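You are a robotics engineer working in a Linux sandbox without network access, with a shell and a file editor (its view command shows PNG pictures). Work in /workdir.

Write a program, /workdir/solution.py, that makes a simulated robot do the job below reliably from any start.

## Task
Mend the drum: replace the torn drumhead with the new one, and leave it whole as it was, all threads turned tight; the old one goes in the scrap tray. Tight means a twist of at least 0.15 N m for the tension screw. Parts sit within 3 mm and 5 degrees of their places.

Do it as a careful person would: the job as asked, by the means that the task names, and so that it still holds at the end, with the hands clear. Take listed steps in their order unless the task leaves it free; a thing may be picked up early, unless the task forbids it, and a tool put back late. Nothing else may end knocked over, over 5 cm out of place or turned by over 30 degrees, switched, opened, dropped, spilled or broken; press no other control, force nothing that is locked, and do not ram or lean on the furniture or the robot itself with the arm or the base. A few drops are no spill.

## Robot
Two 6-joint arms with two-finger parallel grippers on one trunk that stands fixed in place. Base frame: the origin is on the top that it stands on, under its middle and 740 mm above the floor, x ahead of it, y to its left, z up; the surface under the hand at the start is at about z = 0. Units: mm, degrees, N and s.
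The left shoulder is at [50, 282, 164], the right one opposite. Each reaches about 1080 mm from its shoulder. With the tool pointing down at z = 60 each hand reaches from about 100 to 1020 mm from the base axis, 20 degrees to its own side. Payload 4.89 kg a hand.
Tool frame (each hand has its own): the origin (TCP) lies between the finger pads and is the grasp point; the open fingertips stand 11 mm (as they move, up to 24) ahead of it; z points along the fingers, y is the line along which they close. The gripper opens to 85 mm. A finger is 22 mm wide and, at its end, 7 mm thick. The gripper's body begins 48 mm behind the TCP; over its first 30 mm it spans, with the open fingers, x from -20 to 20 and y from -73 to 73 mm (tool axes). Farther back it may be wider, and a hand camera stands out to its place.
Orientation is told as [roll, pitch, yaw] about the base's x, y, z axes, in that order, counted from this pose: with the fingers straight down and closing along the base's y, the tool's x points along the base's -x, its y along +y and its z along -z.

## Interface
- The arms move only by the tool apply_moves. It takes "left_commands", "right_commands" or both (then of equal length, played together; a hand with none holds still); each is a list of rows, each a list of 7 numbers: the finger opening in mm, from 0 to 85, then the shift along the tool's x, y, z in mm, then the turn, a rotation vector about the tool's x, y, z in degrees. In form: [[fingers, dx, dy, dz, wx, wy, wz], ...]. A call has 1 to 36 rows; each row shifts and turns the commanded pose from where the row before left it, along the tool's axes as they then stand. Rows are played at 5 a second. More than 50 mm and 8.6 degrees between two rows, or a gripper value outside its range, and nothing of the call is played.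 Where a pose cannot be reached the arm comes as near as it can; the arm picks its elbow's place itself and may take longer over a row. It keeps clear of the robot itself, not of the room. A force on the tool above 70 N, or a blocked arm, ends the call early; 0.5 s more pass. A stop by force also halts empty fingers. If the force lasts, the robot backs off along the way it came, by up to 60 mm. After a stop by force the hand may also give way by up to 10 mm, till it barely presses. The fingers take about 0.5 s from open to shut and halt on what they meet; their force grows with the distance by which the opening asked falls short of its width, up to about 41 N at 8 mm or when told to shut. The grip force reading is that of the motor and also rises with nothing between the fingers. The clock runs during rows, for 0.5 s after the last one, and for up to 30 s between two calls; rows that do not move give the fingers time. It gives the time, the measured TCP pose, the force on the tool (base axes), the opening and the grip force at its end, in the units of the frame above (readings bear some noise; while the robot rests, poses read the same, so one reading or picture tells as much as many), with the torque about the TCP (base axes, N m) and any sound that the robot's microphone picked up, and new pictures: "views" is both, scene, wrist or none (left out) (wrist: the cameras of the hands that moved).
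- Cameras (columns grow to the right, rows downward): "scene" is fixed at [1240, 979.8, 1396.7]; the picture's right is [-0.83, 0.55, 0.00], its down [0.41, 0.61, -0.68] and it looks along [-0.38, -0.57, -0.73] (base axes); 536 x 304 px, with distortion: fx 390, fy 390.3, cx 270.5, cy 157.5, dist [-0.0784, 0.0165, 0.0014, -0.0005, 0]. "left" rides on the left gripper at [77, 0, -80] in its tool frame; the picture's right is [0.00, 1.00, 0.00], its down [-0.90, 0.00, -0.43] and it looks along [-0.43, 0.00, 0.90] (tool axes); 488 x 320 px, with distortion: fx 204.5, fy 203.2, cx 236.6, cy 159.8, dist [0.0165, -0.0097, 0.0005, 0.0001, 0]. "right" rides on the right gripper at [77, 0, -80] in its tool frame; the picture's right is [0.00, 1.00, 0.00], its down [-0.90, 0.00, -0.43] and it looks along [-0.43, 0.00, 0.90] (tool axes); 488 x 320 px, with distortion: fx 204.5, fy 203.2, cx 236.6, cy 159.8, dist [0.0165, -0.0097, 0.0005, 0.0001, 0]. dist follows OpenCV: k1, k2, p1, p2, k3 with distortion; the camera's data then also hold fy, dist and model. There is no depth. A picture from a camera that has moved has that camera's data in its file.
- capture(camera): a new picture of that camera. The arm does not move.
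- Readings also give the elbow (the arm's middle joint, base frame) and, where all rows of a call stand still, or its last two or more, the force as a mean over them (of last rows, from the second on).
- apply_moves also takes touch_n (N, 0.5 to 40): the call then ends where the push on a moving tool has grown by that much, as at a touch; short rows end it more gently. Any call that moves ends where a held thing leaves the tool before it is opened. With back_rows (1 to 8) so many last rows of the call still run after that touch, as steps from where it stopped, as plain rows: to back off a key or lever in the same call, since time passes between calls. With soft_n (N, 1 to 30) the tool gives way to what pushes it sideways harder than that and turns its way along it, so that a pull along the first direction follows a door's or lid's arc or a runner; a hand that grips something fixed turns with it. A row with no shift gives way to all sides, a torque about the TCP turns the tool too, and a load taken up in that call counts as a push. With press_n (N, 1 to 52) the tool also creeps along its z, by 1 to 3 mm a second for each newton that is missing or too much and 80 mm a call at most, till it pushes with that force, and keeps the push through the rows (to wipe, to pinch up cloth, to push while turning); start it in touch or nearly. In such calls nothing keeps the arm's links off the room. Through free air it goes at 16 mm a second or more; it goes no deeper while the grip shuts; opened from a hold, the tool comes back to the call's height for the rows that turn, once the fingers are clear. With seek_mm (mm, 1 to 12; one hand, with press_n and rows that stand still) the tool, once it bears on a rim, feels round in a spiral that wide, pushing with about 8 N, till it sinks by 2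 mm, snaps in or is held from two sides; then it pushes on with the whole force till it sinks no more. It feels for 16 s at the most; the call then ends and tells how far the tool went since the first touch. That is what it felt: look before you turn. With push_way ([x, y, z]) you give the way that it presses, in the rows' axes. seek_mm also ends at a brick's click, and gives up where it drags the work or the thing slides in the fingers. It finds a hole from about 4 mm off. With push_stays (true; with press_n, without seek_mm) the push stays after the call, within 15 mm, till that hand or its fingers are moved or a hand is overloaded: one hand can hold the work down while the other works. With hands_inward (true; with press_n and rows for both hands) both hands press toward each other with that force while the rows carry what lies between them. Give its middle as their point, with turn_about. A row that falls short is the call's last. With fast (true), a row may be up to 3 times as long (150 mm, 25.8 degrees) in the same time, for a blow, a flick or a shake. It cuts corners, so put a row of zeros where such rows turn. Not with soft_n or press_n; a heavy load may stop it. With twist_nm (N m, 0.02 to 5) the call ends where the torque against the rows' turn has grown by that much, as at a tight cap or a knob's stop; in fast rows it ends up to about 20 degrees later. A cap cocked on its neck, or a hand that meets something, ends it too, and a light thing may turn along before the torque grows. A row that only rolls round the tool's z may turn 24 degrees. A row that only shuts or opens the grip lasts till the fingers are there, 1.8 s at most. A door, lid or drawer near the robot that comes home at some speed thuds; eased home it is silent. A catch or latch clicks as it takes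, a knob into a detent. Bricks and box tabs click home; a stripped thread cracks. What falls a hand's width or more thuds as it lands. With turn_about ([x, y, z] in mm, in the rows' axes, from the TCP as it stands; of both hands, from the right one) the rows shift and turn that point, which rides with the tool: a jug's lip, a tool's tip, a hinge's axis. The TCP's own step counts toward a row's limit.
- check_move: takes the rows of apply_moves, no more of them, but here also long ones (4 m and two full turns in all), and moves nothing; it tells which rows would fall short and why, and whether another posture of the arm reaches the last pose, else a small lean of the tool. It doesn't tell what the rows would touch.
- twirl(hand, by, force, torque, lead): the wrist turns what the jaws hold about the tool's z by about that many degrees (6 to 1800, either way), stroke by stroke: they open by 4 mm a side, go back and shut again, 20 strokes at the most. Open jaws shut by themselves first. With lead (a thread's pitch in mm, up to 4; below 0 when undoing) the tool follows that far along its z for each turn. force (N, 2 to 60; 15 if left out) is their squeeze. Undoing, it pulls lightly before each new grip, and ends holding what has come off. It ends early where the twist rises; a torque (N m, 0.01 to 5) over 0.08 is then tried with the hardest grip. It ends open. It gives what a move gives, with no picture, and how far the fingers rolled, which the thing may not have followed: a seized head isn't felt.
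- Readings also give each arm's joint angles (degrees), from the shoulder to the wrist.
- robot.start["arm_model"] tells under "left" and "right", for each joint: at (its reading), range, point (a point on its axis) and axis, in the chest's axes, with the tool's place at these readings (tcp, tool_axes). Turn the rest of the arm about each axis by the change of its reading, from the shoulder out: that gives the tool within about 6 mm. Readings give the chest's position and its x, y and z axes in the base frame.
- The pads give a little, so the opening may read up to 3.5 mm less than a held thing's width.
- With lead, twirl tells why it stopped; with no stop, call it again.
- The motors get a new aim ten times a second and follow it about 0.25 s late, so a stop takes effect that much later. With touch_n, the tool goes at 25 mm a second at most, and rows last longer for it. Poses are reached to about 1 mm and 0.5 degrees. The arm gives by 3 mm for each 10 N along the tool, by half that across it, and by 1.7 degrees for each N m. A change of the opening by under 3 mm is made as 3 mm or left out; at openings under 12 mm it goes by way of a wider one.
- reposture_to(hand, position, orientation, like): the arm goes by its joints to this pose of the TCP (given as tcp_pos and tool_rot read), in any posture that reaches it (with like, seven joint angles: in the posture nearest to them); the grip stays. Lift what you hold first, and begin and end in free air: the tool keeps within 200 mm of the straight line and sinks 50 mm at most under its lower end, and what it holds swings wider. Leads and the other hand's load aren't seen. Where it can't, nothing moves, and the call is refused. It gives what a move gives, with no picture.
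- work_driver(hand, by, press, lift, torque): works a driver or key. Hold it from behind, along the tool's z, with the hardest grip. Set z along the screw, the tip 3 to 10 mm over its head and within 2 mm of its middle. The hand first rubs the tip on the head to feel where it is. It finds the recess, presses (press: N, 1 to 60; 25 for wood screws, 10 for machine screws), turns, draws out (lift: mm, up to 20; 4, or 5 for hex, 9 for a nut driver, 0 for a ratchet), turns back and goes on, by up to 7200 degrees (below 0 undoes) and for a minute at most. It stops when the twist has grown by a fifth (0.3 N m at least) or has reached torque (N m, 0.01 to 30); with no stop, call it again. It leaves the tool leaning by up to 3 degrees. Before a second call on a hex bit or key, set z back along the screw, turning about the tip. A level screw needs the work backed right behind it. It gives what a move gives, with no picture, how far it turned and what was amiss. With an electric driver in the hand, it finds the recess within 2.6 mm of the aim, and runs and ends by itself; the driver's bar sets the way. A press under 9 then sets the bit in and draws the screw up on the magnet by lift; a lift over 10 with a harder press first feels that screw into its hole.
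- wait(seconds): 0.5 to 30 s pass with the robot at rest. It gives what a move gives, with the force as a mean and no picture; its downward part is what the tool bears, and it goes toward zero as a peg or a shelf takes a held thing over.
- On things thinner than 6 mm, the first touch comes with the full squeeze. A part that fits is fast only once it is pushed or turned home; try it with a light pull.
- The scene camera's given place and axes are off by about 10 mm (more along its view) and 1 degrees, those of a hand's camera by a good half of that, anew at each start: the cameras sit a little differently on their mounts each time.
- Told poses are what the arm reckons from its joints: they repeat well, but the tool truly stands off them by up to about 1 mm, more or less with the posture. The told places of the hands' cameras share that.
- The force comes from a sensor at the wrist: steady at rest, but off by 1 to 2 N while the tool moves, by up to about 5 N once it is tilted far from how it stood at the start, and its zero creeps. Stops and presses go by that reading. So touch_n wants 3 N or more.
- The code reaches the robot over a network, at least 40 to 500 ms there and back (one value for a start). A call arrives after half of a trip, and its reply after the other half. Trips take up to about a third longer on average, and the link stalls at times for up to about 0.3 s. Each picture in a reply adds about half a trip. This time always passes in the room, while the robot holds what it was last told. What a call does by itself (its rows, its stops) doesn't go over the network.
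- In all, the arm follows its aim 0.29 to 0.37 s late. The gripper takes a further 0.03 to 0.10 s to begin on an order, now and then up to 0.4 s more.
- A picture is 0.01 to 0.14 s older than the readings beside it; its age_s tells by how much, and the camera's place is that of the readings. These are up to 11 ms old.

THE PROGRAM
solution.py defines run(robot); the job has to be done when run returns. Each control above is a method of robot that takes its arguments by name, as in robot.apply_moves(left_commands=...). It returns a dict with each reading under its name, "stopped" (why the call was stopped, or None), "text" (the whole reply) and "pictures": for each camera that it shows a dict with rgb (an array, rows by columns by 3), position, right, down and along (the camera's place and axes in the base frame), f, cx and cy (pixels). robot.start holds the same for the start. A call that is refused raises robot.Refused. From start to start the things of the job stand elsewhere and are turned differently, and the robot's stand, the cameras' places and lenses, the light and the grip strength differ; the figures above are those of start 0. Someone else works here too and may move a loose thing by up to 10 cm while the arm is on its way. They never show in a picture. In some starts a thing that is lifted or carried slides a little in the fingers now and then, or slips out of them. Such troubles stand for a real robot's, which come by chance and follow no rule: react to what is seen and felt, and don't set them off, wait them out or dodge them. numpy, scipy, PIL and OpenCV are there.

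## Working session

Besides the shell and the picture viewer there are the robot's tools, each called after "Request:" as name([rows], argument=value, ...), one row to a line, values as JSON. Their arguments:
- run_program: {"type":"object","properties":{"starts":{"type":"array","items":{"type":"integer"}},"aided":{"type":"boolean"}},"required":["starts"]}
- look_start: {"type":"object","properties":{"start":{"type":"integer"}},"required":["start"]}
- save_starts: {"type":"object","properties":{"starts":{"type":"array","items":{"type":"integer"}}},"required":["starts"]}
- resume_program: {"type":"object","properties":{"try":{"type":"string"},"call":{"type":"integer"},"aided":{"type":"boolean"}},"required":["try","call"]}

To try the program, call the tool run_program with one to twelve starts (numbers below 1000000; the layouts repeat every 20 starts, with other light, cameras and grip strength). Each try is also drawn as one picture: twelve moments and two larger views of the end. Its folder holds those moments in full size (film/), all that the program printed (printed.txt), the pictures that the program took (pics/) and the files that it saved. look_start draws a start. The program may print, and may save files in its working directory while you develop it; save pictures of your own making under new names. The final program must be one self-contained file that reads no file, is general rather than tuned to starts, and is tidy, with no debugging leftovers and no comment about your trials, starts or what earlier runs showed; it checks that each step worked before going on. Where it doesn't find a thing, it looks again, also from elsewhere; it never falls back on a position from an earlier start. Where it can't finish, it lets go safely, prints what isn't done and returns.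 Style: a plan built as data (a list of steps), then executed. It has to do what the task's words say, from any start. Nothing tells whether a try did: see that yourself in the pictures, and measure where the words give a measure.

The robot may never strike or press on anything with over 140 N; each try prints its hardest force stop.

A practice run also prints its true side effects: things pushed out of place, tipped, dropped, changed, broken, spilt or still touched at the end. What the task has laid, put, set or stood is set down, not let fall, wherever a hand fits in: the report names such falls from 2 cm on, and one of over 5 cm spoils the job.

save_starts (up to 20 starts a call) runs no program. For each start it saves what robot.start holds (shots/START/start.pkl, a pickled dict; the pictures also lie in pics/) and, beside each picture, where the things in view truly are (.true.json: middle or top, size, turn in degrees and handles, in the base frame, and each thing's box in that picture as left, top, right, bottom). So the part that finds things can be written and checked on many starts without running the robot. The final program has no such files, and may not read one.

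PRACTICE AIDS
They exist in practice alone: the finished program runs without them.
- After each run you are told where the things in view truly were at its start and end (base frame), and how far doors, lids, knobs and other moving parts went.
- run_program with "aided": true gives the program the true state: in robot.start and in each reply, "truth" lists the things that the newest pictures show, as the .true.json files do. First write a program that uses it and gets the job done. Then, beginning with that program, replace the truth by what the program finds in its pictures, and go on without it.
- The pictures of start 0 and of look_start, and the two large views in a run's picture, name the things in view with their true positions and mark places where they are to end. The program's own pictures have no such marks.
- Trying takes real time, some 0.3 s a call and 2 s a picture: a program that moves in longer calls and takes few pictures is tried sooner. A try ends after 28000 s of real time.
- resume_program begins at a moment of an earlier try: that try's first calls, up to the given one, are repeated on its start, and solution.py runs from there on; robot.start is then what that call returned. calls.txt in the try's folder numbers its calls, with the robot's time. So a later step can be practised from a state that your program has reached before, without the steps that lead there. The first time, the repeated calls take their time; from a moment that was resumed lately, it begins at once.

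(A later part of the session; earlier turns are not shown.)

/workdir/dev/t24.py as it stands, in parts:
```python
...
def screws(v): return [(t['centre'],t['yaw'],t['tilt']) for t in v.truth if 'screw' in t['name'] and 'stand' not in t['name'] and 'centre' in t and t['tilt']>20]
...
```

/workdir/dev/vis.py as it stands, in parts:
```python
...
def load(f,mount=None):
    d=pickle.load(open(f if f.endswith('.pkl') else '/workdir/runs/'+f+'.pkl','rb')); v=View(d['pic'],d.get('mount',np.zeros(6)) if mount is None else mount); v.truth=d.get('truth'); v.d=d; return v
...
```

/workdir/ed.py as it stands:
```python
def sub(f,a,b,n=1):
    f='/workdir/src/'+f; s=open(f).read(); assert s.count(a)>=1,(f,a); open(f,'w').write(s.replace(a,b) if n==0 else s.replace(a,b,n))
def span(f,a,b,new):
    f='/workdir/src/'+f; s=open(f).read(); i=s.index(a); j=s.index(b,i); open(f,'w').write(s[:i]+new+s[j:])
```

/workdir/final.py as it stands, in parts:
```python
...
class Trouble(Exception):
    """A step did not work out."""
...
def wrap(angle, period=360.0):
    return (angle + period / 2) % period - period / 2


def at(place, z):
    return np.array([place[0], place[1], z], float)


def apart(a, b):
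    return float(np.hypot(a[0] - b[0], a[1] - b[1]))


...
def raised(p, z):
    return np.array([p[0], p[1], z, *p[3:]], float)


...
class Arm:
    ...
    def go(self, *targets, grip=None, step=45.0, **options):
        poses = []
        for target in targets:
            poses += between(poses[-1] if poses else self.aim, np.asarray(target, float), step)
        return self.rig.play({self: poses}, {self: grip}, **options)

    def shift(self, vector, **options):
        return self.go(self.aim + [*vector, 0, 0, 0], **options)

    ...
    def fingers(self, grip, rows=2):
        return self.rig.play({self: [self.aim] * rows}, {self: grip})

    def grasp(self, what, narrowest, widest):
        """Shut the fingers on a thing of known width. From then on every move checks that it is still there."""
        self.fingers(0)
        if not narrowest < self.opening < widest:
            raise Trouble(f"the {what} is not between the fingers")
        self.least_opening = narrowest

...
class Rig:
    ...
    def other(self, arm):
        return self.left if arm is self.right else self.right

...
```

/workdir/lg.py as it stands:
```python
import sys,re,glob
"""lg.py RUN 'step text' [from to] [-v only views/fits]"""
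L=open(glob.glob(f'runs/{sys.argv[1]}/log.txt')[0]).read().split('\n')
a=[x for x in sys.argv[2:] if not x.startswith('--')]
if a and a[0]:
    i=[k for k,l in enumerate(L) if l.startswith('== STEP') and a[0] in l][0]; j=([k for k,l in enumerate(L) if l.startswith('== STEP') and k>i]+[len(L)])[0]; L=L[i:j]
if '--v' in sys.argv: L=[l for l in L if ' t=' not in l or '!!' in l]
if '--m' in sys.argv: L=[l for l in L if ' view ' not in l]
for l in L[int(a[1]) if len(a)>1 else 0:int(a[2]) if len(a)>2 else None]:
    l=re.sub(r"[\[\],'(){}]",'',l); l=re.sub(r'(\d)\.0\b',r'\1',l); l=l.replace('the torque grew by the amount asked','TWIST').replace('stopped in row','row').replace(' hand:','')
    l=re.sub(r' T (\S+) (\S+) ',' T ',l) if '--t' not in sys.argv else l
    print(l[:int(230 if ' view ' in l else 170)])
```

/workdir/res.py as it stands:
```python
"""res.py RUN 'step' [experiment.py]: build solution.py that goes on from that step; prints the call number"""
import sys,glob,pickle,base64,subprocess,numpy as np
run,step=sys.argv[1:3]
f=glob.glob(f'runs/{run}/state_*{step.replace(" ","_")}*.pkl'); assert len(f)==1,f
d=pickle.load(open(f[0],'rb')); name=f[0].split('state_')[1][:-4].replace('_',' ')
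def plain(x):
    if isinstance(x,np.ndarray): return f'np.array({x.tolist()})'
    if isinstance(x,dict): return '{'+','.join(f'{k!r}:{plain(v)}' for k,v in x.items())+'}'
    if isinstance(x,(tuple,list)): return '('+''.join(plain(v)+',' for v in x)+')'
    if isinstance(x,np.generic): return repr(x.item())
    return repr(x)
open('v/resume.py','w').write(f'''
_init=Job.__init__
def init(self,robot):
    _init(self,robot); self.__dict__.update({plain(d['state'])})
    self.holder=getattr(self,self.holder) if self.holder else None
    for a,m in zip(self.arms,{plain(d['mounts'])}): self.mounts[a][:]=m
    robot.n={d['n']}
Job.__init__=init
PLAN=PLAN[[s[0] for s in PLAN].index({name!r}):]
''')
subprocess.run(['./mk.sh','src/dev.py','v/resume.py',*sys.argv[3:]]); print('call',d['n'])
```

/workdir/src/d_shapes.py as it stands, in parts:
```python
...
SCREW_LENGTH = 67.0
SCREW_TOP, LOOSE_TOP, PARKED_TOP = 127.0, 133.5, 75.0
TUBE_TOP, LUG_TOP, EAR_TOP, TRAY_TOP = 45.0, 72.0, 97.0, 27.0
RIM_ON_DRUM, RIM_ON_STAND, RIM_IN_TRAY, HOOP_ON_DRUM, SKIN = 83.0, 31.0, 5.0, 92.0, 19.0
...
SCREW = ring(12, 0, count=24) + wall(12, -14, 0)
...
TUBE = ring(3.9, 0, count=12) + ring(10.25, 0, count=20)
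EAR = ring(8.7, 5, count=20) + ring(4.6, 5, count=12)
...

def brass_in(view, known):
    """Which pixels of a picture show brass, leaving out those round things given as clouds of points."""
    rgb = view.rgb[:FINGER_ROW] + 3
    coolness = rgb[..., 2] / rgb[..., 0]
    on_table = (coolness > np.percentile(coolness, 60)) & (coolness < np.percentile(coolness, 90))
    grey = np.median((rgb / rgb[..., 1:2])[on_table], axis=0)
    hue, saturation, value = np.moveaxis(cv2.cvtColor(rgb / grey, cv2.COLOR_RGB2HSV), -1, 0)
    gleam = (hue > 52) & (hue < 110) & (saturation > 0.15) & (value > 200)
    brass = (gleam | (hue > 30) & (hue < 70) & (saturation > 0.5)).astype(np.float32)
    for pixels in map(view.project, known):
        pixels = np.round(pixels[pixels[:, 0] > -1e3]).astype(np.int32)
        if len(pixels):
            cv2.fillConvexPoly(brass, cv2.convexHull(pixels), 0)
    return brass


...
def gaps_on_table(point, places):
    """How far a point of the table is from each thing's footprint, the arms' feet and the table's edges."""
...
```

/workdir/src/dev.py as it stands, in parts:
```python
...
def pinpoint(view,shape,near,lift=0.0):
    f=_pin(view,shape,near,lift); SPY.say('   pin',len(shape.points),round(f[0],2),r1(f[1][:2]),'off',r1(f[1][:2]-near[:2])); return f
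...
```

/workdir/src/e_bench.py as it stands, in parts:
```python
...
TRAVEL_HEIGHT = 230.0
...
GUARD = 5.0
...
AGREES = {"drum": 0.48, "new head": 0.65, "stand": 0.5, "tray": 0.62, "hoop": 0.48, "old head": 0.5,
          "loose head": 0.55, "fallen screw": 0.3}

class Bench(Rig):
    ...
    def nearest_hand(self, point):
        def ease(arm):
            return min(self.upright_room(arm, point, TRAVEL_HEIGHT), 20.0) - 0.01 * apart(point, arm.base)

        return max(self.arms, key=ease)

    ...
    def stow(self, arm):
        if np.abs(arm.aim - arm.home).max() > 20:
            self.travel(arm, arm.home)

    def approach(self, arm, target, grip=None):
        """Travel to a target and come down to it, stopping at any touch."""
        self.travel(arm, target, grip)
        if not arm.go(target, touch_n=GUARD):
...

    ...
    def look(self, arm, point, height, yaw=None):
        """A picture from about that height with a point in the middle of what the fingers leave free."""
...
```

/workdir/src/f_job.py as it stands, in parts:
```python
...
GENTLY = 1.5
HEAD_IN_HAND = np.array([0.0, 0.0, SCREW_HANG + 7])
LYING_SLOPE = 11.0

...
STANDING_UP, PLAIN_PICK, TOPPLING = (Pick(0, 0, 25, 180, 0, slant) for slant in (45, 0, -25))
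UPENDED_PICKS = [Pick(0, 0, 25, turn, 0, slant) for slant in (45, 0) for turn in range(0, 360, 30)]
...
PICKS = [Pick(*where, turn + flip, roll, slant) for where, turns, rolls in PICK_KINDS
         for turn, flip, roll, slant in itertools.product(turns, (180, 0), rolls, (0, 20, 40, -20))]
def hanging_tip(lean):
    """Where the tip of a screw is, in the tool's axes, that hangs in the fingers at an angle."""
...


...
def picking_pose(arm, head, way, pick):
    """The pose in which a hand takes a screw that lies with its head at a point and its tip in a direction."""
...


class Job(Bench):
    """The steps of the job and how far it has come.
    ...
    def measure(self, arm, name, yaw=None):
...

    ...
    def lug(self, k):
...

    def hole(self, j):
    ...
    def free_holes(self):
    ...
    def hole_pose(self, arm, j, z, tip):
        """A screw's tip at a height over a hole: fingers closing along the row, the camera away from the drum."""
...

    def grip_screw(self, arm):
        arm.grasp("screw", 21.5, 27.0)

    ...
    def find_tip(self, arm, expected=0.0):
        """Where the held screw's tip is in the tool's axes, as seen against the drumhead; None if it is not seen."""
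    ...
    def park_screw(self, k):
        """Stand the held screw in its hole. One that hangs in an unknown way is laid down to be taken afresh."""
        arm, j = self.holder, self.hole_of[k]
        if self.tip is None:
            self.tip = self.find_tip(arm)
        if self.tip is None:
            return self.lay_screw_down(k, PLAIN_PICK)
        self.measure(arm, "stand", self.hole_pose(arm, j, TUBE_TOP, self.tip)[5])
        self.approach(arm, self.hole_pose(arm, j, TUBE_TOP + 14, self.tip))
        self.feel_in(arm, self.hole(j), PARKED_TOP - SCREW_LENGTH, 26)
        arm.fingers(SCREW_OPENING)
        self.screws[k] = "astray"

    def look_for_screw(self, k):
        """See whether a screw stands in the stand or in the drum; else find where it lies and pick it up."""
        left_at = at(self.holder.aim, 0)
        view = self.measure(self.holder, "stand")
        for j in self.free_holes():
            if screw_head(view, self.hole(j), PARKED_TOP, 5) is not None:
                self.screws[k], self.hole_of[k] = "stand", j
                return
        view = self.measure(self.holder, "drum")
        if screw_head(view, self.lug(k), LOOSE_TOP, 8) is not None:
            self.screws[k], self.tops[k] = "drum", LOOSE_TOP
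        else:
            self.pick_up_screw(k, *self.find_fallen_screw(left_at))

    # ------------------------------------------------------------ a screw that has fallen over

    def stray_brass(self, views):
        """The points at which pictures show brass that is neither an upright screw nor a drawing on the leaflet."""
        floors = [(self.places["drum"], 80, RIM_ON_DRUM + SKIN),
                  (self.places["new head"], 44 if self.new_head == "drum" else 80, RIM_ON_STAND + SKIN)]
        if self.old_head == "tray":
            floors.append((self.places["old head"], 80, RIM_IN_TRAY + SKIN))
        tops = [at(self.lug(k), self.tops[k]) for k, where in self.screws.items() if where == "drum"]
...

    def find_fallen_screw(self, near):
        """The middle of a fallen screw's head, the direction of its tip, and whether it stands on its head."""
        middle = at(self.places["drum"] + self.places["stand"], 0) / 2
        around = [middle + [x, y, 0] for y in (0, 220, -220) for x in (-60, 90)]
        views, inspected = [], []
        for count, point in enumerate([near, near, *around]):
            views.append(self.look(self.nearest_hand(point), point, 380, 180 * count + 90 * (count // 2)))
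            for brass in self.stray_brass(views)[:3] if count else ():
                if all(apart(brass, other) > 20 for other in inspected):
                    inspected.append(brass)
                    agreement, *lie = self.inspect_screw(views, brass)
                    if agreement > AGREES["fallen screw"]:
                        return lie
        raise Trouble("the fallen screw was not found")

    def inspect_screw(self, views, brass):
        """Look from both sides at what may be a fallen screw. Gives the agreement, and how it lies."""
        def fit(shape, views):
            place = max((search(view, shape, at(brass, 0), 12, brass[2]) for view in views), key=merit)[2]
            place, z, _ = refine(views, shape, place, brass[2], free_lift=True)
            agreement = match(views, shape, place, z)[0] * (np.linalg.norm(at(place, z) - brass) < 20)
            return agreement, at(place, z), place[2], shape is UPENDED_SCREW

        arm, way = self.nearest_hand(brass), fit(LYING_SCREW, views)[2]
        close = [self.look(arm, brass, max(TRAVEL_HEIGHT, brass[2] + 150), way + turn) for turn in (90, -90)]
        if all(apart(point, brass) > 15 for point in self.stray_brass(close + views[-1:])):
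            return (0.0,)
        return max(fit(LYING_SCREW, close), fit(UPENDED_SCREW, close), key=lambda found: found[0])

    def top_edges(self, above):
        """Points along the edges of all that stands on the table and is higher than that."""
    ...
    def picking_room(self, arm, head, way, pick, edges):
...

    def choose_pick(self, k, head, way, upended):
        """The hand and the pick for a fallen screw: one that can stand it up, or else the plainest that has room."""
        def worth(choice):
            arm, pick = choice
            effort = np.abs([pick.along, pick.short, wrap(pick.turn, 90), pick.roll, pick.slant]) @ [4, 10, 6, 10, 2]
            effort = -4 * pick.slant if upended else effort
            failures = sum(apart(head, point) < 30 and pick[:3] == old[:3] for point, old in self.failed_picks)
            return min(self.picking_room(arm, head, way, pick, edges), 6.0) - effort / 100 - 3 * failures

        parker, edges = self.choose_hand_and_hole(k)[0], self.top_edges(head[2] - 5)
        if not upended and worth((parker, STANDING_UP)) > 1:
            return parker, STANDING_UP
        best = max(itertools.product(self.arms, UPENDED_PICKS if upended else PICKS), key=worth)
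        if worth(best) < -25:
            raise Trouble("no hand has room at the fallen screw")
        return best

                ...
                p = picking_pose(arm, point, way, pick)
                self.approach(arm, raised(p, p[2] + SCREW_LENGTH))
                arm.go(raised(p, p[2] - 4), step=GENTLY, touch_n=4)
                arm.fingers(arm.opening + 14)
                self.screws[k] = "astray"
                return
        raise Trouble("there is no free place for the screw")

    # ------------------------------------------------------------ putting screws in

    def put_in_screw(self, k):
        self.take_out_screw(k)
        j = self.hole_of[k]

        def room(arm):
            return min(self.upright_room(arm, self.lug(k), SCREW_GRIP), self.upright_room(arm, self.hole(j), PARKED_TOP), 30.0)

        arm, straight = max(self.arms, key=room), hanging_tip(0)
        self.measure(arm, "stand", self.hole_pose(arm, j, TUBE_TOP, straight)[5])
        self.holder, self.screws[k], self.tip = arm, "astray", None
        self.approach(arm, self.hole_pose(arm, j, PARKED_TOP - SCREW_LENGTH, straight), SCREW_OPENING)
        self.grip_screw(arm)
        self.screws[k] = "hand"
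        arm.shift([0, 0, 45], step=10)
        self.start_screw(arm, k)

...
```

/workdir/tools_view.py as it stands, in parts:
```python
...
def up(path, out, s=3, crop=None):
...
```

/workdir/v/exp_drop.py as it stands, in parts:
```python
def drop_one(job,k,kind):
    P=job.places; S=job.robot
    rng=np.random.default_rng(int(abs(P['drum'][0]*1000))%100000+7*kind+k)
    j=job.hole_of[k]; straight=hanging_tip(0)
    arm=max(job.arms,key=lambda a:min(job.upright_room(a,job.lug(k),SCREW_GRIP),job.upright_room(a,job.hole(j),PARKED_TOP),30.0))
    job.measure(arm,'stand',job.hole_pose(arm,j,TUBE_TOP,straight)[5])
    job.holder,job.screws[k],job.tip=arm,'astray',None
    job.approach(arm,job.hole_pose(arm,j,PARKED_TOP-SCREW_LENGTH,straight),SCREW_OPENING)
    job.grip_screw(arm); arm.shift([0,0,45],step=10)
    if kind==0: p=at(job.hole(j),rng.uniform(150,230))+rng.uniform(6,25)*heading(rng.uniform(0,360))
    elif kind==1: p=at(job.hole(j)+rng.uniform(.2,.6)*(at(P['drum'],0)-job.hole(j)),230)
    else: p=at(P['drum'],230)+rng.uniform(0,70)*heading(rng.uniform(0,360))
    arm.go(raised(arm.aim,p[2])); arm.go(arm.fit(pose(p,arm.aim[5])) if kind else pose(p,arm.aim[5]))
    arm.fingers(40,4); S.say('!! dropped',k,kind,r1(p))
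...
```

```bash
cd /workdir && cat > /tmp/e3.py <<'EOF'
import sys; sys.path.insert(0,'/workdir')
from ed import *
sub('d_shapes.py','def brass_in(view','''def screw_in_hole(view, hole, top, bare, lift):
    """Whether a picture shows a screw's head over a hole rather than the bare hole."""
    return pinpoint(view, SCREW, hole, top)[0] > max(0.55, pinpoint(view, bare, hole, lift)[0])


def brass_in(view''')
span('f_job.py','    def look_for_screw','    # ------------------------------------------------------------ a screw that has fallen','''    def look_for_screw(self, k):
        """See whether a screw stands in the stand or in the drum; else find where it lies and pick it up."""
        arm, left_at = self.holder, at(self.holder.aim, 0)
        view = self.measure_stand(arm, self.hole_of[k])
        for j in self.free_holes():
            if screw_in_hole(view, self.hole(j), PARKED_TOP, TUBE, TUBE_TOP):
                self.screws[k], self.hole_of[k] = "stand", j
                return
        self.measure(arm, "drum")
        view = self.look(self.nearest_hand(self.lug(k)), at(self.lug(k), LOOSE_TOP), TRAVEL_HEIGHT)
        if screw_in_hole(view, self.lug(k), LOOSE_TOP, EAR, HOOP_ON_DRUM):
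            self.screws[k], self.tops[k] = "drum", LOOSE_TOP
        else:
            self.pick_up_screw(k, *self.find_fallen_screw(left_at))

''')
sub('f_job.py','''    def grip_screw(self, arm):''','''    def measure_stand(self, arm, j):
        return self.measure(arm, "stand", self.hole_pose(arm, j, TUBE_TOP, hanging_tip(0))[5])

    def grip_screw(self, arm):''')
sub('f_job.py','''        self.measure(arm, "stand", self.hole_pose(arm, j, TUBE_TOP, self.tip)[5])
''','''        self.measure_stand(arm, j)
''')
sub('f_job.py','''        arm, straight = max(self.arms, key=room), hanging_tip(0)
        self.measure(arm, "stand", self.hole_pose(arm, j, TUBE_TOP, straight)[5])
''','''        arm = max(self.arms, key=room)
        self.measure_stand(arm, j)
''')
sub('f_job.py','self.hole_pose(arm, j, PARKED_TOP - SCREW_LENGTH, straight)','self.hole_pose(arm, j, PARKED_TOP - SCREW_LENGTH, hanging_tip(0))')
span('f_job.py','    def find_fallen_screw','    def inspect_screw','''    def find_fallen_screw(self, near):
        """The middle of a fallen screw's head, the direction of its tip, and whether it stands on its head."""
        middle = at(self.places["drum"] + self.places["stand"], 0) / 2
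        around = [middle + [x, y, 0] for y in (0, 220, -220, 400, -400) for x in (-80, 90)]
        views, inspected, best = [], [], (0.0,)
        for count, point in enumerate([near, near, *around]):
            views.append(self.look(self.nearest_hand(point), point, 380, 180 * count + 90 * (count // 2)))
            spots = self.stray_brass(views)[:8] if count else []
            for brass in sorted(spots, key=lambda brass: apart(brass, self.places["tray"]) < 50):
                if all(apart(brass, other) > 20 for other in inspected):
                    inspected.append(brass)
                    best = max(best, self.inspect_screw(views, brass), key=lambda found: found[0])
                    if best[0] > AGREES["fallen screw"] + 0.1:
                        return best[1:]
        if best[0] < AGREES["fallen screw"]:
            raise Trouble("the fallen screw was not found")
        return best[1:]

''')
sub('e_bench.py','"fallen screw": 0.3','"fallen screw": 0.4')
span('f_job.py','    def choose_pick','    # ------------------------------------------------------------ putting screws in','''    def parkers(self, k):
        """The hands that can stand a screw in its hole after taking it lying."""
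        tip = hanging_tip(STOOD_UP_LEAN)
        rooms = {arm: self.room(arm, self.hole_pose(arm, self.hole_of[k], TUBE_TOP, tip)) for arm in self.arms}
        return [arm for arm in self.arms if rooms[arm] >= min(5.0, max(rooms.values()))]

    def choose_pick(self, k, head, way, upended):
        """The hand and the pick for a fallen screw: one that can stand it up, or else the plainest that has room."""
        def worth(choice):
            arm, pick = choice
            effort = np.abs([pick.along, pick.short, wrap(pick.turn, 90), pick.roll, pick.slant]) @ [4, 10, 6, 10, 2]
            effort = -4 * pick.slant if upended else effort
            failures = sum(apart(head, point) < 30 and pick[:3] == old[:3] for point, old in self.failed_picks)
            return min(self.picking_room(arm, head, way, pick, edges), 6.0) - effort / 100 - 3 * failures

        edges = self.top_edges(head[2] - 5)
        best = max(((arm, STANDING_UP) for arm in self.parkers(k)), key=worth)
        if upended or worth(best) < 1:
            best = max(itertools.product(self.arms, UPENDED_PICKS if upended else PICKS), key=worth)
        if worth(best) < -25:
            raise Trouble("no hand has room at the fallen screw")
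        return best

    def pick_up_screw(self, k, head, way, upended):
        """Take a fallen screw. Unless the hand can then stand it up, it is laid down where there is more room."""
        if gaps_on_table(head, self.places)["tray"] < 80:
            self.measure(self.nearest_hand(head), "tray")
        arm, pick = self.choose_pick(k, head, way, upended)
        p = picking_pose(arm, head, way, pick)
        self.holder = arm
        self.failed_picks.append((head, pick))
        self.stow(self.other(arm))
        self.approach(arm, raised(p, p[2] + 14), pick.width + 12)
        if not arm.go(raised(p, p[2] - 5), step=GENTLY, touch_n=4):
            arm.shift([0, 0, 1.5])
        arm.grasp("screw", pick.width / 4, 30.0)
        self.screws[k], self.tip = "hand", None
        if not arm.shift([0, 0, 40], step=5, touch_n=GUARD):
            raise Trouble("the screw is caught where it lies")
        self.failed_picks.pop()
        if upended:
            pick = TOPPLING if pick.slant else pick
        elif pick == STANDING_UP:
            self.tip = self.find_tip(arm, STOOD_UP_LEAN)
        if self.tip is None:
            self.lay_screw_down(k, pick)

    def lay_screw_down(self, k, pick):
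        """Lower the held screw onto the bare table, turned so that it can be stood up from there."""
        def room(point, way):
            now = self.picking_room(arm, point, way, pick, edges)
            if now < 5:
                return now - 100
            return min(now, max(min(self.picking_room(parker, point, way + turn, STANDING_UP, edges)
                                    for turn in (-15, 15)) for parker in parkers))

        arm, parkers, edges = self.holder, self.parkers(k), self.top_edges(0)
        points = [np.array([x, y, 12.5]) for x in np.arange(300, 630, 25) for y in np.arange(-480, 500, 25)]
        gaps = np.array([min(*gaps_on_table(point, self.places).values(), 80) for point in points])
        costs = np.array([apart(point, self.places["stand"]) for point in points]) - 10 * gaps
        best = (-100.0,)
        for index, way in itertools.product(np.argsort(costs)[:40], range(0, 360, 30)):
            best = max(best, (room(points[index], way), index, way))
            if best[0] > 12:
                break
        if best[0] < -95:
            raise Trouble("there is no free place for the screw")
        p = picking_pose(arm, points[best[1]], best[2], pick)
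        self.approach(arm, raised(p, p[2] + SCREW_LENGTH))
        arm.go(raised(p, p[2] - 8), step=GENTLY, touch_n=4)
        arm.fingers(arm.opening + 14)
        self.screws[k] = "astray"

''')
sub('f_job.py','LYING_SLOPE = 11.0','LYING_SLOPE, STOOD_UP_LEAN = 11.0, 36.0')
sub('../v/exp_drop.py',"job.measure(arm,'stand',job.hole_pose(arm,j,TUBE_TOP,straight)[5])","job.measure_stand(arm,j)")
EOF
python /tmp/e3.py && ./mk.sh src/dev.py v/exp_drop.py && cat > dev/t28.py <<'EOF'
from vis import *
import os
def J(v):
    j=Job(Rb); j.__dict__.update(v.d['state']); return j
for d in sorted(glob.glob('/workdir/runs/030*')+glob.glob('/workdir/runs/024*')):
    fs=sorted(glob.glob(d+'/v0*.pkl')); j=J(load(fs[len(fs)//2]))
    out=[]
    for arm in j.arms:
      for pick in (PLAIN_PICK,TOPPLING):
        j.holder=arm; j.hole_of.setdefault(0,0); got=[]
        j.approach=lambda a,p: (got.append(p),1/0)
        t=time.time()
        try: j.lay_screw_down(0,pick)
        except ZeroDivisionError: out.append((arm.name[0],np.round(got[0][:2]).astype(int).tolist(),round(time.time()-t,1)))
        except Trouble: out.append((arm.name[0],'none'))
    print(d[-7:],[a.name for a in j.parkers(0)],out)
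EOF
cd dev && python t28.py
```

```text
start30 ['left', 'right'] [('l', [400, 95], 0.4), ('l', [400, 13], 0.7), ('r', [400, 95], 0.4), ('r', [400, 13], 0.8)]
start31 ['left', 'right'] [('l', [625, 270], 0.1), ('l', [622, 276], 0.1), ('r', [350, -5], 0.9), ('r', [618, 220], 0.2)]
start32 ['left', 'right'] [('l', [625, 145], 0.1), ('l', [622, 151], 0.1), ('r', [300, 195], 0.3), ('r', [619, 173], 0.1)]
start33 ['left', 'right'] [('l', [400, -105], 0.5), ('l', [400, -112], 0.4), ('r', [400, -105], 0.5), ('r', [400, -112], 0.3)]
start34 ['left', 'right'] [('l', [625, 120], 0.1), ('l', [625, 113], 0.1), ('r', [625, 70], 0.2), ('r', [294, 417], 0.7)]
start35 ['left', 'right'] [('l', [625, 170], 0.1), ('l', [619, 173], 0.1), ('r', [600, 145], 0.2), ('r', [619, 173], 0.0)]
start36 ['left', 'right'] [('l', [625, 345], 0.1), ('l', [622, 351], 0.1), ('r', [350, 70], 2.6), ('r', [618, 245], 0.2)]
start37 ['left', 'right'] [('l', [625, 420], 0.7), ('l', [622, 426], 0.4), ('r', [350, 145], 3.0), ('r', [619, 198], 0.6)]
start38 ['left', 'right'] [('l', [500, 445], 1.6), ('l', [500, 452], 0.7), ('r', [375, 95], 1.8), ('r', [294, 417], 1.1)]
start39 ['left', 'right'] [('l', [400, -80], 0.9), ('l', [400, -87], 0.6), ('r', [400, -80], 0.9), ('r', [400, -87], 0.5)]
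start47 ['left', 'right'] [('l', [625, 70], 1.4), ('l', [619, 123], 2.0), ('r', [375, -180], 1.9), ('r', [619, 123], 1.9)]
start48 ['left', 'right'] [('l', [375, -130], 1.5), ('l', [375, -37], 1.0), ('r', [375, -130], 1.4), ('r', [375, -137], 0.9)]
start42 ['left', 'right'] [('l', [375, -80], 0.4), ('l', [619, 123], 1.0), ('r', [375, -80], 0.3), ('r', [375, -87], 0.2)]
start50 ['left', 'right'] [('l', [400, 95], 0.4), ('l', [397, 64], 0.4), ('r', [400, 95], 0.3), ('r', [397, 64], 0.4)]
start51 ['left', 'right'] [('l', [625, 345], 0.1), ('l', [622, 351], 0.1), ('r', [350, -5], 1.5), ('r', [619, 242], 0.5)]
start54 ['left', 'right'] [('l', [625, 120], 0.1), ('l', [619, 123], 0.1), ('r', [600, 120], 2.0), ('r', [619, 123], 0.0)]
start67 ['left', 'right'] [('l', [625, 70], 1.4), ('l', [618, 95], 1.0), ('r', [375, -180], 2.0), ('r', [618, 95], 0.9)]
start68 ['left', 'right'] [('l', [400, -130], 0.7), ('l', [375, -12], 0.7), ('r', [400, -130], 0.7), ('r', [400, -137], 0.4)]
```

```bash
cd /workdir && python res.py 024_start30 'put in screw 1' v/exp_soft.py && grep -n "def start_screw" -A42 v/src_024/f_job.py | head -70
```

```text
call 299
279:    def start_screw(self, arm, k):
280-        """Bring the held screw through its ear into its lug and run it most of the way down."""
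281-        tip = self.find_tip(arm)
282-        lug = spot(self.find_shell(arm), LUGS[k])
283-        ear, yaw = spot(self.places["drum"], LUGS[k]), arm.mid_yaw(lug) + STROKE / 2
284-        self.check_screw_held(arm, k)
285-        self.approach(arm, tip_pose(tip, at(ear, EAR_TOP + 14), yaw))
286-        unloaded = arm.rest()
287-        self.feel_in(arm, tip, ear, LUG_TOP + 14, 4)
288-        for offset in ROUND_ABOUT:
289-            self.check_screw_held(arm, k)
290-            self.touch_down(arm, tip, lug + offset, LOOSE_TOP - SCREW_LENGTH)
291-            arm.go(tip_pose(tip, arm.aim[:3] + axes(arm.aim) @ tip, yaw - 60), press_n=4)
292-            arm.trust_readings(1.0)
293-            if self.holds_fast(arm, unloaded):
294-                break
295-            arm.go(tip_pose(tip, arm.aim[:3] + axes(arm.aim) @ tip + 2 * UP, yaw))
296-        else:
297-            raise Trouble("the screw does not find its thread")
298-        self.screws[k] = "drum"
299-        start = pose(at(arm.pose[:3] + axes(arm.pose) @ tip, SCREW_GRIP), yaw)
300-        for stroke in range(6):
301-            unloaded = self.regrip(arm, start)
302-            if not self.turn(arm, -STROKE, twist_nm=0.1):
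303-                break
304-            if stroke == 0 and not self.holds_fast(arm, unloaded):
305-                self.screws[k] = "hand"
306-                raise Trouble("the screw has not taken the thread")
307-        arm.fingers(SCREW_OPENING)
308-
309-    def tighten_screw(self, k):
310-        point = spot(self.places["drum"], LUGS[k])
311-        arm = max(self.arms, key=lambda arm: min(self.upright_room(arm, point, SCREW_GRIP), 30.0))
312-        start = self.over_screw(arm, k, -1)
313-        self.grip_screw(arm)
314-        for _ in range(8):
315-            if not self.turn(arm, -STROKE, 12.0, twist_nm=0.08):
316-                break
317-            self.regrip(arm, start)
318-        arm.fingers(SCREW_OPENING)
319-        arm.roll(start[5])
320-        arm.rest()
321-        unloaded = arm.twist
```

Request:
resume_program(try="024_start30", call=299, aided=true)

```text
start 30: the program ran to its end; ended at 946 s after 98 calls; force stops 0; side effects: tom thumb screw2 is still touched; picture: runs/031_start30/film.png
truly, at the start (base frame, mm): small drum middle [581.0, -45.0, 50.0], turned 101.0 degrees; new drumhead middle [402.0, -285.0, 40.0], turned 90.0 degrees; drum hoop middle [581.0, -45.0, 102.0], turned 101.0 degrees; tension screw middle [501.0, 9.0, 94.0], turned 101.0 degrees; tension screw middle [527.0, -124.0, 94.0], turned 101.0 degrees; tension screw middle [661.0, -98.0, 94.0], turned 101.0 degrees; tension screw middle [634.0, 35.0, 94.0], turned 101.0 degrees; torn drumhead middle [581.0, -45.0, 92.0], turned 101.0 degrees; scrap tray top [463.0, 348.0, 5.0], turned 99.0 degrees; drumhead stand middle [402.0, -285.0, 24.0], turned 90.0 degrees; screw stand middle [570.0, 166.0, 23.0], turned 85.0 degrees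; scrap tray middle [463.0, 348.0, 14.0], turned 99.0 degrees
truly, at the end (base frame, mm): small drum middle [569.0, -87.0, 50.0], turned 126.0 degrees; new drumhead middle [569.0, -88.0, 92.0], turned 112.0 degrees; drum hoop middle [569.0, -89.0, 102.0], turned 123.0 degrees; tension screw middle [545.0, 167.0, 41.0], turned -49.0 degrees; tension screw middle [641.0, 158.0, 41.0], turned -34.0 degrees; tension screw middle [664.0, -109.0, 161.0], turned -132.0 degrees; tension screw middle [593.0, 162.0, 41.0], turned -52.0 degrees; torn drumhead middle [466.0, 346.0, 14.0], turned 103.0 degrees; scrap tray top [463.0, 348.0, 5.0], turned 99.0 degrees; screw stand middle [569.0, 165.0, 23.0], turned 85.0 degrees; drumhead stand middle [403.0, -285.0, 24.0], turned 90.0 degrees; drum leaflet middle [210.0, -23.0, 133.0], turned 92.0 degrees
```

```bash
cd /workdir && python lg.py 031_start30 '' --m | grep -v "pin \|fit " | cut -c1-165 | sed -n 12,125p
```

```text
== TEST 1.8 0 press_n: 3 soft_n: 1 0 ear 657 -98.9 0 lug 657.9 -100.1 0
#311 t=767 l 657.7 -97.3 230 0.2 -0.3 -31.4 F -0.7 0.5 -0.5 T 0.01 o 25.2 37 
#312 t=770 l 657.9 -97.3 175.1 0.2 0.2 -31.5 F 0.1 0.4 -0.6 T 0.01 o 25.2 36.7 touch_n: 5
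#313 t=774 l 660.7 -98.6 152.8 0.2 0.3 -31.5 F 0.3 0.9 -0.2 T 0 o 25.2 37 
#314 t=775 l 659.7 -97.8 152.7 -0.3 -0.2 -31.5 F 0.1 0.5 -0.3 T 0.01 o 25.2 36.9 
#315 t=776 l 660.4 -98.4 151.4 0.2 -0.2 -31 F -0.7 0.1 0 T -0.01 o 25.2 36.7 
#316 t=777 l 661.2 -97.8 152.2 0.2 0.3 -31 F -0.6 0.3 -1.4 T 0 o 25.2 37.4 
#317 t=778.5 l 661.1 -97.8 152.3 0.2 0.3 -31 F -0.59 0.25 -1.06 T -0.01 o 25.2 36.9 
#318 t=780.9 l 661.4 -98.4 141.4 -0.3 0 -31.5 F 0.07 -0.03 -0.66 T 0 o 23.9 37.1 press_n: 3 soft_n: 1
   tip at 660.3 -100.8 65.4
#319 t=783.3 l 662.4 -99.3 139.5 -0.2 0.5 -31.5 F 0.39 -0.13 2.29 T -0.04 o 23.9 36.6 press_n: 3 soft_n: 1
   tip at 660.8 -101.2 63.5
#320 t=785.7 l 662.4 -99.3 139.5 -0.2 0.5 -31.5 F -1.22 0.78 2.69 T -0.02 o 23.9 37.2 press_n: 3 soft_n: 1
   tip at 660.8 -101.2 63.5
#321 t=788.1 l 662.4 -99.3 139.5 -0.2 0.6 -31.5 F -1.19 0.74 2.27 T -0.03 o 23.9 36.5 press_n: 3 soft_n: 1
   tip at 660.7 -101.2 63.5
#322 t=791.6 l 662.9 -99.7 200.2 -0.2 0.7 -31.5 F 0.2 0.8 -1.4 T -0.01 o 23.9 37.1 
#323 t=793 l 603.8 -65.5 284.1 -0.3 0.1 -31.5 F 0.8 0.5 -1.5 T -0.01 o 23.9 36.9 
== TEST 0 1.8 press_n: 4 soft_n: 1 4 ear 661.2 -98.8 0 lug 662.2 -99.9 0
#325 t=795 l 662.3 -96.7 230.3 0.2 0.1 -31 F -0.5 0.8 -0.2 T 0.01 o 23.9 36.8 
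#326 t=798 l 662.8 -96.9 175.3 0.2 0.1 -31 F 0 0.2 0 T 0 o 23.9 37.1 touch_n: 5
#327 t=799 l 661.8 -96.3 175.3 0.2 0.1 -31 F -0.2 0.9 -0.8 T 0 o 23.9 36.1 
#328 t=803.1 l 663.1 -95.2 152.5 0.1 0 -31 F -0.4 -0.2 -1.1 T 0.01 o 23.9 37 
#329 t=804.1 l 663.2 -95.3 152.7 0.1 0 -31 F -0.6 -0.4 -1.2 T 0 o 23.9 36.5 
#330 t=805.2 l 662.6 -96.2 151.5 0.1 0 -31 F 0.1 0 -0.5 T 0 o 23.9 37.3 
#331 t=806.2 l 663.6 -96.8 151.4 -0.4 0.1 -31.5 F 0.4 -0.3 -1.1 T -0.01 o 23.9 36.6 
#332 t=807.6 l 663.3 -96.8 152.3 -0.4 0.1 -31.5 F 0.49 -0.54 -0.94 T 0.01 o 23.9 36.7 
#333 t=810 l 662.4 -96.6 142.9 -0.9 -0.2 -7 F -1.15 -1.34 2.11 T -0.01 o 23.9 37 press_n: 4 soft_n: 1
   tip at 662.6 -100 66.9
#334 t=812.4 l 663.7 -96.3 139.9 0.1 -1 15.9 F 0.58 2.24 2.75 T -0.06 o 24.8 36.2 press_n: 4 soft_n: 1
   tip at 665.9 -97.8 63.9
#335 t=814.8 l 663 -96.2 139.2 0.2 -1.8 39 F -0.67 1.49 3.58 T -0.26 o 24.8 36.7 press_n: 4 soft_n: 1
   tip at 666.4 -96 63.2
#336 t=817.2 l 662.8 -95.2 138.6 -0.1 -2.4 62.4 F 0 0.69 3.89 T -0.41 o 24.5 37.2 press_n: 4 soft_n: 1
   tip at 666.5 -93.1 62.7
#337 t=820.6 l 663 -95.3 198.5 -0.1 -2.4 62.9 F 0 0.2 -1.7 T -0.02 o 24.5 36.3 
#338 t=822.4 l 594.4 -20 282.8 0.1 -0.2 62.9 F 0.5 -0.6 -0.6 T -0.01 o 24.5 37 
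== TEST -1.8 0 press_n: 4 soft_n: 1 4 ear 662.7 -98.7 0 lug 663.6 -99.8 0
#340 t=826.4 l 663.3 -96.9 228.8 0.1 0 -30.9 F -0.1 0 -0.9 T 0 o 24.5 36.7 
#341 t=829.4 l 663.5 -96.6 174.2 0.1 0 -30.7 F 0.4 0.5 -1 T 0 o 24.5 36.8 touch_n: 5
#342 t=830.4 l 663.2 -96.6 175 0.1 0 -31.2 F -0.2 0.8 -0.4 T -0.01 o 24.5 36.3 
#343 t=834.6 l 662.2 -98.2 152.2 -0.2 0.1 -31.2 F 0.1 0.8 0 T 0 o 23.9 36.7 
#344 t=835.6 l 663 -97.4 152.6 -0.2 0 -31.2 F -0.5 0 0 T 0 o 23.9 37.1 
#345 t=836.7 l 662.9 -97.5 152.5 0.3 0 -30.7 F -0.1 -0.1 0 T 0.01 o 23.9 36.5 
#346 t=837.7 l 662.1 -98 151.1 -0.2 0 -31.2 F 0 -0.4 -0.9 T 0 o 23.9 36.5 
#347 t=839.1 l 662.1 -98 151.2 -0.2 0 -31.2 F -0.02 -0.13 -0.86 T 0 o 23.9 36.6 
#348 t=841.5 l 663 -98 142.3 0.1 -0.2 -7.1 F 0.48 0.88 3.05 T 0 o 23.9 36.2 press_n: 4 soft_n: 1
   tip at 663.4 -100.1 66.3
#349 t=843.9 l 664.4 -97.4 138.7 0 -0.1 15.7 F -1.57 0.96 4.25 T -0.31 o 24.5 36.6 press_n: 4 soft_n: 1
   tip at 665.5 -99.4 62.7
#350 t=846.4 l 664.5 -96.7 138.2 0.1 -0.1 39.6 F -0.73 2.61 3.02 T -0.27 o 23.9 36.9 press_n: 4 soft_n: 1
   tip at 666.2 -98 62.2
#351 t=848.8 l 664 -96 137.5 0.2 0 63.8 F -1.11 1.81 2.92 T -0.21 o 24.5 36.4 press_n: 4 soft_n: 1
   tip at 665.9 -96.5 61.5
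#352 t=852.2 l 663.7 -96.2 198.3 0.1 0 63.8 F 1 -0.2 -1.5 T -0.03 o 24.5 36.8 
#353 t=854 l 594.8 -19.4 282.7 0.2 0 63.8 F 0.4 0.3 -1.1 T -0.01 o 24.5 36.5 
== TEST 0 -1.8 press_n: 4 soft_n: 1 4 ear 663.8 -99.6 0 lug 664.7 -100.8 0
#355 t=858 l 664.7 -97.9 229.3 0 -0.2 -30.7 F -0.1 0.6 -1.1 T -0.02 o 24.5 36.9 
#356 t=861 l 664.8 -97.7 174.8 0 -0.1 -31.2 F -0.1 0.5 -0.3 T -0.01 o 24.5 36.9 touch_n: 5
#357 t=865 l 665.7 -99.2 152.6 0 -0.1 -31.2 F -0.5 -0.1 -0.5 T 0 o 24.5 37.1 
#358 t=866 l 665.7 -100.8 152.6 0 -0.1 -31.2 F -1.3 0.6 -0.6 T -0.01 o 24.5 36.8 
#359 t=867.1 l 665.7 -100.8 151.4 0.1 0.4 -30.6 F -0.7 0.3 -1.2 T 0 o 24.5 36.1 
#360 t=868.1 l 664.9 -100.1 151.9 0 -0.1 -31.2 F -0.4 0.6 -1.3 T -0.01 o 24.5 36.6 
#361 t=869.5 l 665 -100.2 151.9 0 -0.1 -31.2 F -0.52 0.46 -1.22 T -0.02 o 24.5 36.3 
#362 t=871.9 l 665.5 -99.7 140.4 0.3 -0.2 -7.3 F -0.49 1.72 1.58 T -0.02 o 24.5 36.6 press_n: 4 soft_n: 1
   tip at 665.9 -101.6 64.4
#363 t=874.3 l 665.9 -98.9 137.2 -0.1 0.5 15.8 F -0.46 1.37 3.45 T -0.08 o 24.8 36.5 press_n: 4 soft_n: 1
   tip at 666.2 -101.2 61.2
#364 t=876.7 l 665.5 -98.3 136.8 -0.1 1.1 39 F -0.26 0.51 3.25 T -0.24 o 24.5 36.1 press_n: 4 soft_n: 1
   tip at 666.1 -100.8 60.8
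#365 t=879.1 l 665.3 -96.3 136.5 -0.4 1 62.6 F 0.35 3.35 3.16 T -0.41 o 23.9 37 press_n: 4 soft_n: 1
   tip at 667.3 -98.4 60.5
#366 t=882.5 l 664.3 -97 198.7 -0.7 1.6 63.1 F 0.3 0 -1.8 T -0.02 o 23.9 37 
#367 t=884.4 l 595 -21.1 281.8 0 0.6 63.1 F -0.2 1.2 -1 T -0.01 o 23.9 36.8 
== TEST 0 1.8 press_n: 4 4 ear 662.6 -101.7 0 lug 663.6 -102.8 0
#369 t=888.4 l 662.6 -99.9 229.4 -0.3 -0.1 -31.1 F -0.7 0.3 -1.1 T -0.01 o 23.9 36.5 
#370 t=891.4 l 663.3 -99.3 175.1 -0.3 -0.2 -30.9 F 0.5 0.4 -0.1 T -0.01 o 23.9 36.7 touch_n: 5
#371 t=892.4 l 663.2 -99.4 175.1 0.2 -0.2 -31.5 F 0.6 0.4 -0.4 T -0.01 o 23.9 37.3 
#372 t=896.4 l 665.1 -98.9 152.4 0.2 -0.2 -31.4 F 0.2 -0.1 0.1 T 0.01 o 23.9 36.4 
#373 t=897.5 l 664.4 -98.5 152.3 0.2 0.2 -31.4 F 0.6 -0.1 0.1 T 0 o 23.9 36.5 
#374 t=898.5 l 663.6 -99.1 152.1 -0.2 0.2 -30.9 F 0.8 -0.2 -0.7 T -0.02 o 23.9 36.6 
#375 t=899.5 l 664.7 -99 152.1 0.1 -0.2 -31.4 F -0.1 0.3 -0.6 T 0 o 23.9 37.4 
#376 t=900.9 l 664.7 -98.9 151.8 0.1 -0.2 -31.4 F -0.2 0.4 -1.01 T -0.02 o 23.9 36.8 
#377 t=903.3 l 664.6 -99.6 139.6 -0.1 -0.5 -7.3 F 0.15 -0.97 1.93 T -0.01 o 23.9 37 press_n: 4
   tip at 665.3 -102 63.6
#378 t=905.8 l 665.2 -98.1 136.2 0 -0.4 15.7 F 1.45 1.83 4.74 T -0.42 o 24.8 36.7 press_n: 4
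   tip at 666.6 -100 60.2
#379 t=908.2 l 665.6 -96.5 136.1 0.2 -0.2 39.7 F -0.11 7.11 3.47 T -0.47 o 24.5 36.8 press_n: 4
   tip at 667.3 -97.6 60.1
#380 t=910.6 l 663.3 -96.9 136.3 0.4 -0.3 64.1 F -5.5 7.06 3.66 T -0.46 o 24.5 37 press_n: 4
   tip at 665.1 -97 60.3
#381 t=914 l 664.5 -99.2 198.4 -0.1 -0.2 64.6 F -0.8 -0.2 -1.7 T -0.04 o 24.5 36.5 
#382 t=915.8 l 595.3 -23.4 282.1 -0.4 0.1 64.6 F 0.1 0.5 -1.2 T -0.03 o 24.5 36.7 
#384 t=917.7 l 582.5 -59.5 282.4 -0.4 0 64.6 F -0.1 1.2 -1.3 T -0.02 o 24.5 37.4 
== TEST 0 -1.8 press_n: 4 4 ear 663.4 -104.6 0 lug 664.7 -105.9 0
#386 t=921.8 l 664.9 -103.5 229.7 -0.1 -0.2 -31.3 F -0.4 0.5 -1.2 T -0.02 o 23.9 36.8 
#387 t=924.8 l 664.7 -102.9 174.9 -0.1 -0.2 -31.3 F -0.5 0 -0.6 T -0.01 o 23.9 36.8 touch_n: 5
#388 t=928.8 l 666.6 -105.7 152.7 -0.1 -0.3 -31.3 F -0.1 0.6 -0.4 T -0.01 o 23.9 37.1 
#389 t=929.8 l 665.9 -106.1 152.2 0 0.3 -31.3 F 0.8 0.4 -0.2 T 0.01 o 23.9 36.5 
#390 t=930.8 l 665.4 -105.6 152 -0.1 -0.3 -31.8 F 0.4 0.6 -0.9 T -0.01 o 23.9 36.5 
#391 t=931.8 l 665.3 -105.6 151.7 0 0.3 -31.3 F 0.1 0.5 0.1 T -0.01 o 23.9 36.7 
#392 t=933.2 l 665.4 -105.7 151.7 -0.1 0.2 -31.3 F 0.05 0.25 0.08 T -0.02 o 23.9 36.9 
#393 t=935.6 l 665.6 -105.8 142 0 0.1 -7.3 F -0.12 0.49 2.75 T 0 o 23.9 36.6 press_n: 4
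   tip at 665.5 -108 66
#394 t=938.1 l 665.2 -105 141.9 0.4 0.3 16.6 F -1.26 1.53 3.24 T -0.02 o 23.9 36.8 press_n: 4
   tip at 665.6 -106.6 65.9
#395 t=940.5 l 665.2 -105.2 141.9 0.1 0 41 F -0.83 1.53 3.58 T -0.01 o 23.9 37.2 press_n: 4
   tip at 666.8 -106.5 65.9
#396 t=942.9 l 664.7 -105.2 141.9 0.1 0.1 64.8 F 0.05 1.3 3.9 T -0.02 o 23.9 37.2 press_n: 4
   tip at 666.7 -105.9 65.9
#397 t=946 l 665.2 -105.7 197.4 0 0.1 64.7 F -0.1 0 -1.1 T -0.03 o 23.9 36.7 
```

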